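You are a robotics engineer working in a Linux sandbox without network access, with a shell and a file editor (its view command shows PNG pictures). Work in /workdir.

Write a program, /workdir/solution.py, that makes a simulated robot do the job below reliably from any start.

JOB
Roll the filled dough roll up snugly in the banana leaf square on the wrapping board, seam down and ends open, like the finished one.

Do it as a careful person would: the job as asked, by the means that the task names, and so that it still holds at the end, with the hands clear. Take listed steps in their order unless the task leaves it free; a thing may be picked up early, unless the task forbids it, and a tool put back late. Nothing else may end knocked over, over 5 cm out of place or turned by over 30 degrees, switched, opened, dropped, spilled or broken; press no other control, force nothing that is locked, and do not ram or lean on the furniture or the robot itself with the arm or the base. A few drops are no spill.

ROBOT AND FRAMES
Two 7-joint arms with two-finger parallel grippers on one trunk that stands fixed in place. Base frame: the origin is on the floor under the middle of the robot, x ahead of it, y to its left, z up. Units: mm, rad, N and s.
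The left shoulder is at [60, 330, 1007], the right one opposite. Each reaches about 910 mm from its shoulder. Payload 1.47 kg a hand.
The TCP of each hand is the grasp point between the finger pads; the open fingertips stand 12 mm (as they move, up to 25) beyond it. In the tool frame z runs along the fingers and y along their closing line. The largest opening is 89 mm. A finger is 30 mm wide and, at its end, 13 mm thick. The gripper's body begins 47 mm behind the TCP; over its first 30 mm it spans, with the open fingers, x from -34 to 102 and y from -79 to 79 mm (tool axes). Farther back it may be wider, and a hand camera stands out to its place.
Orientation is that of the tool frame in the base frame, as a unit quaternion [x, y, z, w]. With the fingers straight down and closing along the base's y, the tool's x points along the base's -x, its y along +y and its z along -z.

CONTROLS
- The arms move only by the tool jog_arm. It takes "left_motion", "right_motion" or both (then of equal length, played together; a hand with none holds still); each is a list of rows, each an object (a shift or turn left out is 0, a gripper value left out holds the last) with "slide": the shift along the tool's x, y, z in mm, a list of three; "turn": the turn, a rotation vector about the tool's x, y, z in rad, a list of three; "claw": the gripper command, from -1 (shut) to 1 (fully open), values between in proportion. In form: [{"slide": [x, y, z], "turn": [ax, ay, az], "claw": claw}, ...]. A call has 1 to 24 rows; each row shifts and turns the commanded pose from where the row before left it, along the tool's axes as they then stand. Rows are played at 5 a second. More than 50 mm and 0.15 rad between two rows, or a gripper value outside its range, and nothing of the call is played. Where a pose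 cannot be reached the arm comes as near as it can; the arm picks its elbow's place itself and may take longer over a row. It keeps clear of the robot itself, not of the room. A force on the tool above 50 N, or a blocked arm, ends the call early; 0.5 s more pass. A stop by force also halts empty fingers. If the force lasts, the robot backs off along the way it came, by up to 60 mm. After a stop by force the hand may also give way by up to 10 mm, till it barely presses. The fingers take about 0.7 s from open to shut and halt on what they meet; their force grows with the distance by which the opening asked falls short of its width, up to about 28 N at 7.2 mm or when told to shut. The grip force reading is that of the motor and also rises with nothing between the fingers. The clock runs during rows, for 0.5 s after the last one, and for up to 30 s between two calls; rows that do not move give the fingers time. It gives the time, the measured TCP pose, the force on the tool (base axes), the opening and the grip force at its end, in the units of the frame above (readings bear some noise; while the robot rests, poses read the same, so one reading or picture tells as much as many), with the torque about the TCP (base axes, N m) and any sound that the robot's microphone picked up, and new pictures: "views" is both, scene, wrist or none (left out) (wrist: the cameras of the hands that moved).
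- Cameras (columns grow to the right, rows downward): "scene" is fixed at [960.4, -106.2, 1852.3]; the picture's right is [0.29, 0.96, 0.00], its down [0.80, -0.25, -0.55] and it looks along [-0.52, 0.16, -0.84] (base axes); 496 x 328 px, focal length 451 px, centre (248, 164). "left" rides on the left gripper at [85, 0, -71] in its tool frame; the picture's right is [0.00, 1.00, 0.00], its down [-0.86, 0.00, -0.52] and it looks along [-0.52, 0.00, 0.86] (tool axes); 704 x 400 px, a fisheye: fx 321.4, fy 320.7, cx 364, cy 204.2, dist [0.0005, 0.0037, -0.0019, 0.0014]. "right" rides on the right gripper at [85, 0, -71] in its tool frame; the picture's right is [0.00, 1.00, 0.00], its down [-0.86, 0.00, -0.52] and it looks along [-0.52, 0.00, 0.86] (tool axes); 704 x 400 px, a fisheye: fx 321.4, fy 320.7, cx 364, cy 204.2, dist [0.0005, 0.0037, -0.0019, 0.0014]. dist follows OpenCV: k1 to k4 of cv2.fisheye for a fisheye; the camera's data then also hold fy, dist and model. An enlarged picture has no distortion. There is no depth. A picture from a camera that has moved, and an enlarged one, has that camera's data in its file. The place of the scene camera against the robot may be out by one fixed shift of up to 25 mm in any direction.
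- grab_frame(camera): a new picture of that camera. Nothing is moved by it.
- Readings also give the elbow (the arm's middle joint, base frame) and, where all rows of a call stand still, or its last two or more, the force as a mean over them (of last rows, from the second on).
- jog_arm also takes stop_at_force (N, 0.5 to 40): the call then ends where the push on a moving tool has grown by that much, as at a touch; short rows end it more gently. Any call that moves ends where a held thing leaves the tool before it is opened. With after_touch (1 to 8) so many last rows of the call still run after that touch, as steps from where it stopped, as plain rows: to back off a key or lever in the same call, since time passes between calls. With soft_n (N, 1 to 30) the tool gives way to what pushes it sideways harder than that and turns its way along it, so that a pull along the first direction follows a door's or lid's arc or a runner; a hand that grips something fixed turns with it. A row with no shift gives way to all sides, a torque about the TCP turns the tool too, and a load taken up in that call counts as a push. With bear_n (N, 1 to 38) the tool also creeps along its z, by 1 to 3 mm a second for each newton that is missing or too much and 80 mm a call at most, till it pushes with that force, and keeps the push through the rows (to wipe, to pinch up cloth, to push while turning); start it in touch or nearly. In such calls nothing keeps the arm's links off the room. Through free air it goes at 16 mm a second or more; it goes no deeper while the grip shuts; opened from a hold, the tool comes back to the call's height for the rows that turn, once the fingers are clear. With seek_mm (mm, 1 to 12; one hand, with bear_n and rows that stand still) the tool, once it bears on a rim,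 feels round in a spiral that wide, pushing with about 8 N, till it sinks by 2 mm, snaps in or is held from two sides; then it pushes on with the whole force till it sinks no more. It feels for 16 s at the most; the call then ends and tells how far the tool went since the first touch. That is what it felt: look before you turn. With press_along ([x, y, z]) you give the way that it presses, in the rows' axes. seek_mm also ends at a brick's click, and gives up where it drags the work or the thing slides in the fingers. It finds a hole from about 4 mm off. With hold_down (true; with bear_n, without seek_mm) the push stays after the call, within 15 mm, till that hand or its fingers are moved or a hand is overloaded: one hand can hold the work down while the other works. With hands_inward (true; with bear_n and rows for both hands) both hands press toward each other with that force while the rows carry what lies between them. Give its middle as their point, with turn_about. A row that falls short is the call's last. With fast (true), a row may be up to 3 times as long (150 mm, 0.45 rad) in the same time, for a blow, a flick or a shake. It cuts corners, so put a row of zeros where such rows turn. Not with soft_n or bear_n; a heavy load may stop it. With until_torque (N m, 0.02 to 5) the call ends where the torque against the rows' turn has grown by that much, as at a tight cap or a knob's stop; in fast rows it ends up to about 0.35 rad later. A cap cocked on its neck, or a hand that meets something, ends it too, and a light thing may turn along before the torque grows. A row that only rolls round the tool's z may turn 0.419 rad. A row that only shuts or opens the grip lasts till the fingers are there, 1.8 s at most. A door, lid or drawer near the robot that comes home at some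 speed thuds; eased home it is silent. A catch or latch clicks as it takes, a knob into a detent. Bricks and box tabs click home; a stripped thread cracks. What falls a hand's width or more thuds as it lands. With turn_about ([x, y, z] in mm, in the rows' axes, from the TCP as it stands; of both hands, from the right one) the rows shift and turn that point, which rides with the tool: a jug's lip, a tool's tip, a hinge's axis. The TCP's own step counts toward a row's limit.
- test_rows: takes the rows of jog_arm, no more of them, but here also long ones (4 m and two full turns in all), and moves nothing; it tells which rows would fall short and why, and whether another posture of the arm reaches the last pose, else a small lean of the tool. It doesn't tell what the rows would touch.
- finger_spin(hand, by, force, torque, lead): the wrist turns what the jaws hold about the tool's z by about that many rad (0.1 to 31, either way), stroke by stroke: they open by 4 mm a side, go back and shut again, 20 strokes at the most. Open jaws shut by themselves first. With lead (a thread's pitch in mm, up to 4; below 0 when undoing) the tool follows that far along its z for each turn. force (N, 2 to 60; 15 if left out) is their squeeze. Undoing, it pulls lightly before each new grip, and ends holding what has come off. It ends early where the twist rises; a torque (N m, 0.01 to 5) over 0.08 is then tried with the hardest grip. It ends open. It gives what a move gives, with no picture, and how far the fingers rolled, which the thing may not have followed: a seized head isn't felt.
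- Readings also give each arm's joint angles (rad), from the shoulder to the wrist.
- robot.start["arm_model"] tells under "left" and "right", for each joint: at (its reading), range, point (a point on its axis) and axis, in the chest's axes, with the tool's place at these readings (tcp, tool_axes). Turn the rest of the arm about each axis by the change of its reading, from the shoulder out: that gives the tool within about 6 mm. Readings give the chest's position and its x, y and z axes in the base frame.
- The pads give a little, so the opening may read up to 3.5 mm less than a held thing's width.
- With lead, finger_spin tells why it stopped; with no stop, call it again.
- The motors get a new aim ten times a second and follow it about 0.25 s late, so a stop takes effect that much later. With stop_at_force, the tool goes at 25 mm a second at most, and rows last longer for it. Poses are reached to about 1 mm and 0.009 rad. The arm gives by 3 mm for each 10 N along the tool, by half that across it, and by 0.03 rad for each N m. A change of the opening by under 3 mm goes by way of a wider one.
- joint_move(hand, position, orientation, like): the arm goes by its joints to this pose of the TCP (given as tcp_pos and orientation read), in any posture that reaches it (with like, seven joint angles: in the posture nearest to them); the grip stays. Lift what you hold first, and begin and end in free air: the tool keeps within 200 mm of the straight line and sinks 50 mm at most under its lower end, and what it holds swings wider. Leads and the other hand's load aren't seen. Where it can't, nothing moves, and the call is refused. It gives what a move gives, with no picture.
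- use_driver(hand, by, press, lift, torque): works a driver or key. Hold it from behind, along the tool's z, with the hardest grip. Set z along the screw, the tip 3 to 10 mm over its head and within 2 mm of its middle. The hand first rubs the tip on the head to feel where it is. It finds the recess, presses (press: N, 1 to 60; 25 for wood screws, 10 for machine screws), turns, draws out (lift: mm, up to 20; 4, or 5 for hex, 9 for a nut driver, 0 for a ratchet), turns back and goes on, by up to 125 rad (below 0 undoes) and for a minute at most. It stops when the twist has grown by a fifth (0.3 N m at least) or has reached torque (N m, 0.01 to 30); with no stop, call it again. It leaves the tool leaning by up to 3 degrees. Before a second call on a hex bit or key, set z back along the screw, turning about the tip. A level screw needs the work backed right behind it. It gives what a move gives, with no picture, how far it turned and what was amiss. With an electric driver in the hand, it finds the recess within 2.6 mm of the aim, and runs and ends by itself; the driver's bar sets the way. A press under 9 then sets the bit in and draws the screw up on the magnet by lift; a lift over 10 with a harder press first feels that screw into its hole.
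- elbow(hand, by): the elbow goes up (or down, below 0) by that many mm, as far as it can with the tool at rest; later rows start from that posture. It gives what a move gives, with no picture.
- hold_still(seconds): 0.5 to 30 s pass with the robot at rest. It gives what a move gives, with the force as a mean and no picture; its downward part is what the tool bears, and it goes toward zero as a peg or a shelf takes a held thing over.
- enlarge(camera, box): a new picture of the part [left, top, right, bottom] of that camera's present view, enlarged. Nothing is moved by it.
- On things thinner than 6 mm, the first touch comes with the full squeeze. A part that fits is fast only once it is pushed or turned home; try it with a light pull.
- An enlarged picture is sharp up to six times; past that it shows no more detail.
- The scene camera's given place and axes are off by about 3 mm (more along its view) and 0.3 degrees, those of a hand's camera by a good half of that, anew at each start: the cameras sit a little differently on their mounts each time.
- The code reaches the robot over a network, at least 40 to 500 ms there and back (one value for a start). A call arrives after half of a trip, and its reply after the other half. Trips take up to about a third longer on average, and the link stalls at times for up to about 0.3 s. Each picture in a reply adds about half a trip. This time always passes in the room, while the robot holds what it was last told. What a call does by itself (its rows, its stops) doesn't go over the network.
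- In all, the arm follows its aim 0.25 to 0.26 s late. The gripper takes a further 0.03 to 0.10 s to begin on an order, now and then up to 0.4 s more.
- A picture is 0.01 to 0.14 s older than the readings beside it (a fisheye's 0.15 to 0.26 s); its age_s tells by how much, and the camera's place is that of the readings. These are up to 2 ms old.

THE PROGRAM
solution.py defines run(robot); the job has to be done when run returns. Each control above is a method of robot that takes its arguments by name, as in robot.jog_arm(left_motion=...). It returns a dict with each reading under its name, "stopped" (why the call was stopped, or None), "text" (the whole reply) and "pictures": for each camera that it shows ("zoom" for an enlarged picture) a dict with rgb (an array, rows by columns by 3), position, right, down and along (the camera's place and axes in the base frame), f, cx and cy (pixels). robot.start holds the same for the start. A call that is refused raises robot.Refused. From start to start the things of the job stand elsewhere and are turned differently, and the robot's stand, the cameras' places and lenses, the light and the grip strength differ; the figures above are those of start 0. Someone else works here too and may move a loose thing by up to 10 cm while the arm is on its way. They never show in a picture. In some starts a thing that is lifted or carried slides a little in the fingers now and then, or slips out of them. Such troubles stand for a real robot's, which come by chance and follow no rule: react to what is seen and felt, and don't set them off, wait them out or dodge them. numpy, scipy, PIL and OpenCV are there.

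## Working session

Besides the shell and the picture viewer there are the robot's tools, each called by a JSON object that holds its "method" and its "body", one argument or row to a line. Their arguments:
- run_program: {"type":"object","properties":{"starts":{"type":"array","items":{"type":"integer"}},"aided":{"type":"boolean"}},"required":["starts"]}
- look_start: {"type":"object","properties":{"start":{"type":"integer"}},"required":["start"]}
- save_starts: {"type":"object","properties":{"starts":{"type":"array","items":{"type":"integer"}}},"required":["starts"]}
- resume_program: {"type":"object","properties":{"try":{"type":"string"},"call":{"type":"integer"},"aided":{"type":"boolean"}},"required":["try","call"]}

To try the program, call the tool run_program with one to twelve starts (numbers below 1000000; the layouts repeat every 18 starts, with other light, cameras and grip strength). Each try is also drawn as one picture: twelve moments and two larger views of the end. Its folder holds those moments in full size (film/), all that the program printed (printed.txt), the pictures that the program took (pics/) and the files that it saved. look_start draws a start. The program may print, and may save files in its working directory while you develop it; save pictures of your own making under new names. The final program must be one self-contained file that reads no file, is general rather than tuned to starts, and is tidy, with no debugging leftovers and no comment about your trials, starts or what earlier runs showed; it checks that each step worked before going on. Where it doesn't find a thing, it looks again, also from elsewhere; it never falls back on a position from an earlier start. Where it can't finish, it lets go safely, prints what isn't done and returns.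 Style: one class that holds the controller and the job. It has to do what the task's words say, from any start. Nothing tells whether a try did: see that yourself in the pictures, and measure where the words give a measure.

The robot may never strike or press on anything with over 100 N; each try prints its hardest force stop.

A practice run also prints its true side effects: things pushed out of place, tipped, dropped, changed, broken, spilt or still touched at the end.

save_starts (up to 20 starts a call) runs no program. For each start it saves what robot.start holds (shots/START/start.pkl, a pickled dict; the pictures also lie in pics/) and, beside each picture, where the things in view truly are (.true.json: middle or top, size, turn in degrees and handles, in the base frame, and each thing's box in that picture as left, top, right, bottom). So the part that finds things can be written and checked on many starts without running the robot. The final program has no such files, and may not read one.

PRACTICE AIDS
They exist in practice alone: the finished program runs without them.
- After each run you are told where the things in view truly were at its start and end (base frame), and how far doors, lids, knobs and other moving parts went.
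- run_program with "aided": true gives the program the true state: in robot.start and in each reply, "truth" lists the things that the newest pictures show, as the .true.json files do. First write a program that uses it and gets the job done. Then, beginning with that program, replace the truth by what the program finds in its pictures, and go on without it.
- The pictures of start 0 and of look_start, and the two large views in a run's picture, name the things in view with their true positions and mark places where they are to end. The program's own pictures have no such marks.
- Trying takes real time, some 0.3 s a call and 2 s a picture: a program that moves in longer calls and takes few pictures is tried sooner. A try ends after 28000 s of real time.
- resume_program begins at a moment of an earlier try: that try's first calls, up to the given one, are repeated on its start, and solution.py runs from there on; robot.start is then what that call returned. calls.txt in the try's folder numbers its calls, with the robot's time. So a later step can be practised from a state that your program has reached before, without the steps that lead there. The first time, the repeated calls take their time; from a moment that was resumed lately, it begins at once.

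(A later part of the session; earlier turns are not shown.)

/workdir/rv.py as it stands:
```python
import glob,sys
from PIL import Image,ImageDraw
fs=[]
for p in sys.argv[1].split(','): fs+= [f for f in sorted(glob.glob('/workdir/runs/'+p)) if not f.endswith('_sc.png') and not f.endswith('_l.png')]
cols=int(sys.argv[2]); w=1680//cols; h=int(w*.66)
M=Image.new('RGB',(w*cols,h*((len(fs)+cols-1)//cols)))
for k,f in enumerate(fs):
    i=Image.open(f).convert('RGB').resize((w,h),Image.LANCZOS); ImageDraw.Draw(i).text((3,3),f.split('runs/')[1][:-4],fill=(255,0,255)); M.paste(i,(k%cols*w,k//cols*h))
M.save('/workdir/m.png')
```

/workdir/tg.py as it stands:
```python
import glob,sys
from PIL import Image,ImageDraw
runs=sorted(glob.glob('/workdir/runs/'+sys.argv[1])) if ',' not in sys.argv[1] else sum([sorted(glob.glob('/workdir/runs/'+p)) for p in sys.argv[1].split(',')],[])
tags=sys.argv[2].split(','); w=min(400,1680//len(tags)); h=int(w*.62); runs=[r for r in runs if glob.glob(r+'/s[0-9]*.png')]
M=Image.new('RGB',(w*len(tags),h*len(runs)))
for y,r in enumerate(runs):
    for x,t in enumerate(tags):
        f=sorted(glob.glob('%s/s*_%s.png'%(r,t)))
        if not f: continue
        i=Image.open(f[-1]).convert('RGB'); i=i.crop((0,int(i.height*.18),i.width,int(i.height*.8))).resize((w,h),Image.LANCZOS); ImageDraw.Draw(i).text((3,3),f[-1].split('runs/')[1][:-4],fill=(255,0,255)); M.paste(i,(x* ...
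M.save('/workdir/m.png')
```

{"method": "run_program", "body": {
  "starts": [1,3,12,10,7,8],
  "aided": true
}}

```text
start 1: the program ran to its end; ended at 209 s after 115 calls; force stops 1, the hardest at 50 N; side effects: none; picture: runs/049_start1/film.png
truly, at the start (base frame, mm): banana leaf square middle [646.0, 17.0, 818.0]; filled dough roll middle [462.0, 147.0, 813.0], turned 34.0 degrees; blue saucer middle [463.0, 186.0, 808.0], turned 139.0 degrees; wrapping board middle [648.0, 19.0, 809.0], turned -41.0 degrees; starch tub lid middle [728.0, 233.0, 897.0], turned 135.0 degrees; steel mixing bowl middle [651.0, 438.0, 845.0], turned 135.0 degrees; starch tub middle [728.0, 233.0, 850.0], turned 135.0 degrees; finished leaf roll middle [817.0, -166.0, 815.0], turned -53.0 degrees; white saucer middle [817.0, -166.0, 808.0], turned 135.0 degrees
truly, at the end (base frame, mm): banana leaf square middle [671.0, 15.0, 824.0]; filled dough roll middle [658.0, 5.0, 827.0], turned -43.0 degrees; wrapping board middle [648.0, 19.0, 809.0], turned -41.0 degrees; blue saucer middle [463.0, 186.0, 808.0], turned 139.0 degrees; finished leaf roll middle [817.0, -166.0, 815.0], turned -53.0 degrees; white saucer middle [817.0, -166.0, 808.0], turned 135.0 degrees; starch tub middle [728.0, 233.0, 850.0], turned 135.0 degrees; starch tub lid middle [728.0, 233.0, 897.0], turned 135.0 degrees; bean tub middle [824.0, 350.0, 850.0], turned 135.0 degrees; bean tub lid middle [824.0, 350.0, 897.0], turned 135.0 degrees; steel mixing bowl middle [651.0, 438.0, 845.0], turned 135.0 degrees
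variant {'SHORT_FLAP': 52}
   hold? False 22 21.6 0.1 None t 21.6
The dough is not in the hand; looking for it again.
survey leaf [15.7 -0.1  0. ] -0.2 dough [68.1  0.5  9. ] 0
survey leaf [-19.   -0.2   0. ] -0.2 dough [32.6  0.1  9. ] 0
creased  t138 (-21 -59 -1) (129 -59 0) (-20 56 -1) (129 56 0) top 1 | D [77.3  0.4  9. ] y1 t8 | tip [14.2 -0.7 90.6] w 87.7 Fz 0.3 -0.1
taco     t167 (57 -60 6) (135 -58 0) (56 55 0) (132 57 0) top 64 | D [76.7  1.2  9. ] y0 t2 | tip [63.6 -0.2  6.9] w 26.1 Fz 0.6 0.4
folded   t176 (57 -60 5) (136 -58 0) (57 56 7) (132 58 0) top 69 | D [75.9  0.5  9. ] y0 t6 | tip [42.5  0.4 19.6] w 35.9 Fz -0.8 0.6
let      t190 (58 -59 5) (138 -57 0) (59 57 6) (136 58 0) top 17 | D [78.2  2.5  9. ] y0 t8 | tip [69.6 -0.6 13.8] w 80.1 Fz -0.5 -0.1
wiped    t195 (59 -59 5) (138 -57 0) (59 56 7) (136 58 0) top 19 | D [78.8  1.7  9. ] y0 t5 | tip [80.9  0.1 19.9] w 80.1 Fz -0.2 0.0
   REACH left [-6.  5. 11.] [0.194, 0.489, 0.169, 2.337, -0.379, -0.75, -1.548] 
SETBACK the left hand was stopped: stopped in row 3 (left hand): the force on the tool passed its limit at 50 N (the readings are from after the stop) (hand on the other arm); the commanded pose is now the measured one
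fail     t207 (70 -78 4) (149 -78 0) (73 38 7) (150 37 0) top 19 | D [ 91.  -16.8   9. ] y-2 t4 | tip [ 67.5 -31.8   4.2] w 80.1 Fz 0.1 -0.5

start 3: the program ran to its end; ended at 186 s after 120 calls; force stops 1, the hardest at 52 N; side effects: leaf square is still touched; picture: runs/049_start3/film.png
truly, at the start (base frame, mm): banana leaf square middle [662.0, -61.0, 818.0]; filled dough roll middle [514.0, 119.0, 813.0], turned 112.0 degrees; blue saucer middle [489.0, 130.0, 808.0], turned 115.0 degrees; wrapping board middle [664.0, -59.0, 809.0], turned -44.0 degrees; starch tub lid middle [728.0, 163.0, 897.0], turned 135.0 degrees
truly, at the end (base frame, mm): banana leaf square middle [688.0, -69.0, 826.0]; filled dough roll middle [672.0, -81.0, 828.0], turned -45.0 degrees; wrapping board middle [664.0, -59.0, 809.0], turned -44.0 degrees; finished leaf roll middle [817.0, -237.0, 815.0], turned -53.0 degrees; white saucer middle [817.0, -237.0, 808.0], turned 135.0 degrees; blue saucer middle [489.0, 130.0, 808.0], turned 115.0 degrees; starch tub lid middle [728.0, 163.0, 897.0], turned 135.0 degrees; starch tub middle [728.0, 163.0, 850.0], turned 135.0 degrees; bean tub middle [824.0, 279.0, 850.0], turned 135.0 degrees; bean tub lid middle [824.0, 279.0, 897.0], turned 135.0 degrees; banana leaf middle [1112.0, -215.0, 808.0]
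variant {'SHORT_FLAP': 54}
survey leaf [4.8 1.2 0. ] -1.5 dough [71.   0.4  9. ] 1
survey leaf [5.  1.2 0. ] -1.7 dough [60.3 -0.1  9. ] -1
survey leaf [-20.5   1.    0. ] 0.5 dough [34.2  1.1  9. ] 1
creased  t125 (-18 -60 -1) (131 -62 2) (-16 55 0) (133 53 2) top 3 | D [75.2 -2.1  9. ] y0 t7 | tip [11.8 -0.9 90. ] w 88.5 Fz -0.2 0.0
taco     t148 (59 -61 11) (139 -61 3) (61 55 10) (141 53 1) top 69 | D [74.5 -1.4  9. ] y1 t9 | tip [61.6 -0.7  8. ] w 25.9 Fz 0.0 -0.2
folded   t157 (37 -60 67) (139 -61 2) (39 54 68) (141 53 2) top 68 | D [75.9 -1.4  9. ] y1 t6 | tip [41.4  0.5 20.9] w 35.7 Fz 0.2 -0.2
let      t170 (60 -61 5) (140 -62 3) (61 54 4) (142 53 1) top 22 | D [75.9 -1.4  9. ] y1 t5 | tip [66.   1.7 13.8] w 80.2 Fz -0.6 -0.7
wiped    t174 (60 -61 5) (140 -62 3) (62 55 4) (142 53 1) top 19 | D [75.9 -1.4  9. ] y1 t5 | tip [78.3 -0.5 18.6] w 80.2 Fz -0.4 -0.8
   REACH left [-7.  4. 12.] [0.325, 0.578, 0.168, 2.143, -0.346, -0.639, -1.52] 
SETBACK the left hand was stopped: stopped in row 3 (left hand): the force on the tool passed its limit at 52 N (the readings are from after the stop) (hand on the other arm); the commanded pose is now the measured one
fail     t186 (65 -80 4) (151 -85 1) (74 34 7) (155 30 2) top 20 | D [ 85.4 -22.8  10. ] y-1 t21 | tip [ 64.9 -30.9   4.4] w 81.4 Fz 2.0 -0.5

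start 12: the program ran to its end; ended at 243 s after 150 calls; force stops 1, the hardest at 51 N; side effects: leaf square is still touched; picture: runs/049_start12/film.png
truly, at the start (base frame, mm): banana leaf square middle [590.0, -64.0, 818.0]; filled dough roll middle [419.0, 151.0, 813.0], turned -136.0 degrees; steel mixing bowl middle [580.0, 368.0, 845.0], turned 135.0 degrees; starch tub lid middle [658.0, 163.0, 897.0], turned 135.0 degrees; starch tub middle [658.0, 163.0, 850.0], turned 135.0 degrees; blue saucer middle [388.0, 143.0, 808.0], turned 127.0 degrees; bean tub lid middle [753.0, 279.0, 897.0], turned 135.0 degrees; bean tub middle [753.0, 279.0, 850.0], turned 135.0 degrees; soup spoon middle [725.0, 456.0, 809.0], turned 139.0 degrees; wrapping board middle [592.0, -61.0, 809.0], turned -43.0 degrees
truly, at the end (base frame, mm): banana leaf square middle [619.0, -70.0, 834.0]; filled dough roll middle [602.0, -78.0, 827.0], turned 136.0 degrees; wrapping board middle [592.0, -61.0, 809.0], turned -43.0 degrees; finished leaf roll middle [746.0, -237.0, 815.0], turned -53.0 degrees; white saucer middle [746.0, -237.0, 808.0], turned 135.0 degrees; starch tub lid middle [658.0, 163.0, 897.0], turned 135.0 degrees; starch tub middle [658.0, 163.0, 850.0], turned 135.0 degrees; blue saucer middle [388.0, 143.0, 808.0], turned 127.0 degrees; bean tub middle [753.0, 279.0, 850.0], turned 135.0 degrees; bean tub lid middle [753.0, 279.0, 897.0], turned 135.0 degrees; steel mixing bowl middle [580.0, 368.0, 845.0], turned 135.0 degrees; banana leaf middle [1042.0, -215.0, 808.0]; banana leaf middle [1056.0, -196.0, 801.0]
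variant {'SHORT_FLAP': 56}
   hold? False 22 22.2 0.0 stopped in row 5 (right hand): the held thing left the tool; the commanded pose is now the measured one t 23.0
The dough is not in the hand; looking for it again.
survey leaf [28.  -5.8  0. ] 6.7 dough [73.8 -0.7  9. ] 0
survey leaf [48.4 -3.7  0. ] 7.5 dough [83.  -0.3  9. ] 7
survey leaf [48.4 -3.7  0. ] 7.5 dough [103.6   2.5   9. ] 8
survey leaf [-20.4  -4.5   0. ] 0.7 dough [35.4 -5.   9. ] 2
creased  t175 (-16 -62 -1) (123 -59 32) (-18 53 -1) (111 54 41) top 42 | D [72.9  0.8  9. ] y1 t4 | tip [11.1  0.2 87.1] w 87.5 Fz -0.1 0.2
taco     t203 (60 -62 11) (96 -59 16) (57 53 3) (90 54 7) top 68 | D [73.7  1.5  9. ] y0 t4 | tip [60.1 -0.3  7.2] w 27.1 Fz 1.4 -0.6
folded   t211 (37 -63 66) (90 -61 12) (39 52 68) (88 54 4) top 68 | D [72.9  0.8  9. ] y0 t2 | tip [38.6 -1.  20.1] w 34.6 Fz -0.8 0.3
let      t226 (63 -62 4) (122 -60 41) (61 54 4) (113 53 45) top 47 | D [76.4 -0.   9. ] y0 t3 | tip [66.3  0.3 15. ] w 79.6 Fz -0.3 -0.5
wiped    t230 (62 -62 4) (135 -60 28) (61 53 5) (126 54 35) top 36 | D [76.4 -0.   9. ] y0 t4 | tip [76.3  0.6 19.5] w 79.6 Fz -0.1 -0.4
   REACH left [-7.  5. 11.] [0.464, 0.471, 0.175, 2.368, -0.073, -0.761, -1.656] 
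SETBACK the left hand was stopped: stopped in row 3 (right hand): the force on the tool passed its limit at 51 N (the readings are from after the stop) (hand on the other arm); the commanded pose is now the measured one
fail     t242 (74 -78 13) (141 -78 38) (75 37 14) (143 36 38) top 41 | D [ 89.4 -13.9   9. ] y-1 t0 | tip [ 63.5 -30.8   2.5] w 79.7 Fz 0.4 -0.4

start 10: the program ran to its end; ended at 200 s after 133 calls; force stops 1, the hardest at 53 N; side effects: leaf square is still touched; picture: runs/049_start10/film.png
truly, at the start (base frame, mm): banana leaf square middle [435.0, -150.0, 818.0]; filled dough roll middle [384.0, 150.0, 813.0], turned 57.0 degrees; wrapping board middle [438.0, -150.0, 809.0], turned -106.0 degrees; blue saucer middle [406.0, 137.0, 808.0], turned 89.0 degrees; finished leaf roll middle [410.0, -395.0, 815.0], turned -98.0 degrees; starch tub lid middle [630.0, -50.0, 897.0], turned 90.0 degrees; white saucer middle [410.0, -395.0, 808.0], turned 90.0 degrees; starch tub middle [630.0, -50.0, 850.0], turned 90.0 degrees
truly, at the end (base frame, mm): banana leaf square middle [436.0, -189.0, 825.0]; filled dough roll middle [433.0, -185.0, 827.0], turned -108.0 degrees; wrapping board middle [438.0, -150.0, 809.0], turned -106.0 degrees; finished leaf roll middle [410.0, -395.0, 815.0], turned -98.0 degrees; white saucer middle [410.0, -395.0, 808.0], turned 90.0 degrees; starch tub middle [630.0, -50.0, 850.0], turned 90.0 degrees; starch tub lid middle [630.0, -50.0, 897.0], turned 90.0 degrees; blue saucer middle [406.0, 137.0, 808.0], turned 89.0 degrees; banana leaf middle [635.0, -588.0, 808.0]
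variant {'SHORT_FLAP': 52}
survey leaf [35.  -1.1  0. ] -2.3 dough [69.  -0.2  9. ] 0
   hold? False 22 21.6 0.1 None t 38.4
The dough is not in the hand; looking for it again.
survey leaf [35.2 -1.1  0. ] -2.2 dough [64.6  0.7  9. ] 0
survey leaf [35.1 -2.   0. ] -1.3 dough [87.9 -4.1  9. ] -1
survey leaf [-20.2  -2.4   0. ] -0.4 dough [32.8 -4.3  9. ] 0
   hold? True 22 24.8 9.0 stopped in row 8 (right hand): the held thing left the tool; the commanded pose is now the measured one t 105.8
creased  t133 (-22 -56 -1) (124 -62 17) (-18 58 -1) (132 52 8) top 17 | D [78.4  0.6  9. ] y0 t7 | tip [15.1  1.5 91.6] w 87.8 Fz 0.0 -0.4
taco     t165 (57 -59 3) (116 -61 13) (58 56 7) (121 54 4) top 37 | D [79.6 -0.1  9. ] y0 t2 | tip [66.1  0.4  7.3] w 26.4 Fz 0.7 0.1
folded   t172 (52 -59 6) (115 -61 12) (54 56 6) (120 54 3) top 44 | D [78.4  0.6  9. ] y1 t2 | tip [44.2  0.2 19.6] w 36.2 Fz -0.7 0.5
let      t185 (58 -59 1) (118 -61 12) (59 56 6) (125 53 4) top 31 | D [81.5  0.5  9. ] y0 t2 | tip [70.4 -0.5 13.3] w 79.8 Fz 0.0 0.1
wiped    t188 (58 -59 1) (119 -61 11) (59 56 6) (125 53 2) top 28 | D [81.5  0.5  9. ] y0 t2 | tip [83.3  0.4 21.1] w 79.8 Fz -0.7 0.3
   REACH left [12. 14.  8.] [0.668, 0.857, -0.386, 1.613, -1.599, -1.304, -0.808] 
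SETBACK the left hand was stopped: stopped in row 6 (left hand): the force on the tool passed its limit at 53 N (the readings are from after the stop) (hand on the other arm); the commanded pose is now the measured one
fail     t199 (61 -83 10) (139 -94 6) (78 24 6) (146 21 1) top 23 | D [ 99.8 -30.7   9. ] y-2 t10 | tip [ 69.6 -35.5  -8.1] w 80.1 Fz 0.9 0.6

start 7: the program ran to its end; ended at 180 s after 119 calls; force stops 1, the hardest at 52 N; side effects: leaf square is still touched; picture: runs/049_start7/film.png
truly, at the start (base frame, mm): banana leaf square middle [615.0, -92.0, 818.0]; filled dough roll middle [498.0, 108.0, 813.0], turned 114.0 degrees; blue saucer middle [455.0, 86.0, 808.0], turned 137.0 degrees; starch tub lid middle [693.0, 127.0, 897.0], turned 135.0 degrees; steel mixing bowl middle [615.0, 332.0, 845.0], turned 135.0 degrees; wrapping board middle [617.0, -90.0, 809.0], turned -42.0 degrees; starch tub middle [693.0, 127.0, 850.0], turned 135.0 degrees; bean tub lid middle [788.0, 244.0, 897.0], turned 135.0 degrees; bean tub middle [788.0, 244.0, 850.0], turned 135.0 degrees
truly, at the end (base frame, mm): banana leaf square middle [637.0, -105.0, 826.0]; filled dough roll middle [621.0, -116.0, 828.0], turned -42.0 degrees; wrapping board middle [617.0, -90.0, 809.0], turned -42.0 degrees; blue saucer middle [447.0, 81.0, 808.0], turned 138.0 degrees; finished leaf roll middle [781.0, -272.0, 815.0], turned -53.0 degrees; white saucer middle [781.0, -272.0, 808.0], turned 135.0 degrees; starch tub middle [693.0, 127.0, 850.0], turned 135.0 degrees; starch tub lid middle [693.0, 127.0, 897.0], turned 135.0 degrees; bean tub middle [788.0, 244.0, 850.0], turned 135.0 degrees; bean tub lid middle [788.0,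 244.0, 897.0], turned 135.0 degrees; steel mixing bowl middle [615.0, 332.0, 845.0], turned 135.0 degrees
variant {'SHORT_FLAP': 54}
survey leaf [16.6  0.6  0. ] -0.4 dough [75.1 -1.8  9. ] 1
survey leaf [17.2  0.9  0. ] -0.6 dough [71.   1.3  9. ] -1
survey leaf [-22.1   1.2   0. ] -0.3 dough [32.   1.2  9. ] -1
creased  t117 (-17 -63 0) (132 -58 10) (-19 52 -1) (130 56 4) top 10 | D [72.4  0.   9. ] y2 t5 | tip [12.4 -1.  89.2] w 87.5 Fz -0.5 0.0
taco     t148 (54 -61 3) (134 -62 9) (55 54 1) (136 53 3) top 60 | D [73.1 -0.7  9. ] y1 t5 | tip [59.6  0.3  6.8] w 26.1 Fz 1.1 -0.4
folded   t155 (35 -60 67) (134 -63 9) (40 56 66) (138 51 3) top 67 | D [72.4  0.   9. ] y1 t8 | tip [38.1  0.8 20.5] w 35.4 Fz -0.2 0.0
let      t167 (54 -61 3) (133 -64 8) (58 55 1) (139 50 2) top 17 | D [73.1 -0.7  9. ] y1 t7 | tip [67.   0.4 15.8] w 79.6 Fz 0.3 1.0
wiped    t170 (54 -61 4) (133 -64 7) (58 55 1) (139 50 2) top 18 | D [73.1 -0.7  9. ] y1 t7 | tip [75.7  1.  19.5] w 79.6 Fz -0.3 0.2
   REACH left [-8.  3. 11.] [0.494, 0.531, 0.192, 2.246, -0.002, -0.695, -1.691] 
SETBACK the left hand was stopped: stopped in row 2 (left hand): the force on the tool passed its limit at 52 N (the readings are from after the stop) (hand on the other arm); the commanded pose is now the measured one
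fail     t180 (57 -81 5) (141 -86 6) (68 34 1) (149 29 0) top 23 | D [ 78.4 -21.5  10. ] y0 t20 | tip [ 62.6 -31.9   8.1] w 80.6 Fz 1.5 0.3

start 8: the program ran to its end; ended at 229 s after 121 calls; force stops 1, the hardest at 52 N; side effects: none; picture: runs/049_start8/film.png
truly, at the start (base frame, mm): banana leaf square middle [445.0, -141.0, 818.0]; filled dough roll middle [481.0, 163.0, 813.0], turned -176.0 degrees; wrapping board middle [448.0, -142.0, 809.0], turned -94.0 degrees; blue saucer middle [494.0, 120.0, 808.0], turned 111.0 degrees; finished leaf roll middle [410.0, -395.0, 815.0], turned -98.0 degrees; white saucer middle [410.0, -395.0, 808.0], turned 90.0 degrees; starch tub lid middle [630.0, -50.0, 897.0], turned 90.0 degrees; starch tub middle [630.0, -50.0, 850.0], turned 90.0 degrees
truly, at the end (base frame, mm): banana leaf square middle [460.0, -148.0, 839.0]; filled dough roll middle [448.0, -144.0, 827.0], turned 85.0 degrees; wrapping board middle [448.0, -142.0, 809.0], turned -94.0 degrees; starch tub lid middle [630.0, -50.0, 897.0], turned 90.0 degrees; starch tub middle [630.0, -50.0, 850.0], turned 90.0 degrees; blue saucer middle [495.0, 115.0, 808.0], turned 112.0 degrees; finished leaf roll middle [410.0, -395.0, 815.0], turned -98.0 degrees; white saucer middle [410.0, -395.0, 808.0], turned 90.0 degrees; bean tub middle [780.0, -35.0, 850.0], turned 90.0 degrees; bean tub lid middle [780.0, -35.0, 897.0], turned 90.0 degrees; steel mixing bowl middle [720.0, 150.0, 845.0], turned 90.0 degrees
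variant {'SHORT_FLAP': 58}
survey leaf [14.9  9.4  0. ] -0.6 dough [74.  -0.5  9. ] 1
survey leaf [15.1  9.   0. ] 0.2 dough [72.3  9.4  9. ] 1
survey leaf [-19.7   8.5   0. ] 0.6 dough [38.2 10.1  9. ] 2
creased  t148 (-22 -54 -1) (119 -61 27) (-17 60 -1) (122 54 32) top 34 | D [72.1  1.4  9. ] y1 t4 | tip [ 8.3  0.3 91.8] w 88.5 Fz 0.1 0.3
taco     t184 (57 -57 6) (97 -58 49) (56 58 9) (97 60 55) top 59 | D [72.1  2.4  9. ] y1 t5 | tip [59.8  0.4  8.1] w 25.5 Fz 1.7 -0.2
folded   t194 (37 -53 71) (87 -58 8) (34 61 66) (87 58 3) top 71 | D [72.1  2.4  9. ] y0 t5 | tip [37.  -0.4 19.8] w 36.5 Fz -0.4 0.1
let      t210 (57 -55 6) (93 -57 9) (60 60 9) (94 58 13) top 65 | D [74.   3.5  9. ] y-1 t5 | tip [63.3 -0.3 15.2] w 80.1 Fz -1.0 -0.3
wiped    t215 (57 -55 6) (113 -55 44) (60 60 3) (111 60 46) top 46 | D [75.   3.6  9. ] y-1 t4 | tip [75.2  0.6 21.3] w 80.1 Fz -0.4 0.9
   REACH left [ 8. 15.  8.] [0.316, 0.635, 0.038, 1.979, -1.59, -0.962, -0.977] 
SETBACK the left hand was stopped: stopped in row 2 (left hand): the force on the tool passed its limit at 52 N (the readings are from after the stop) (hand on the other arm); the commanded pose is now the measured one
fail     t228 (79 -71 9) (127 -71 49) (84 43 6) (124 44 50) top 50 | D [ 95.1 -12.1   9. ] y-1 t6 | tip [ 72.1 -25.2   4.2] w 80.6 Fz -1.3 0.3
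```

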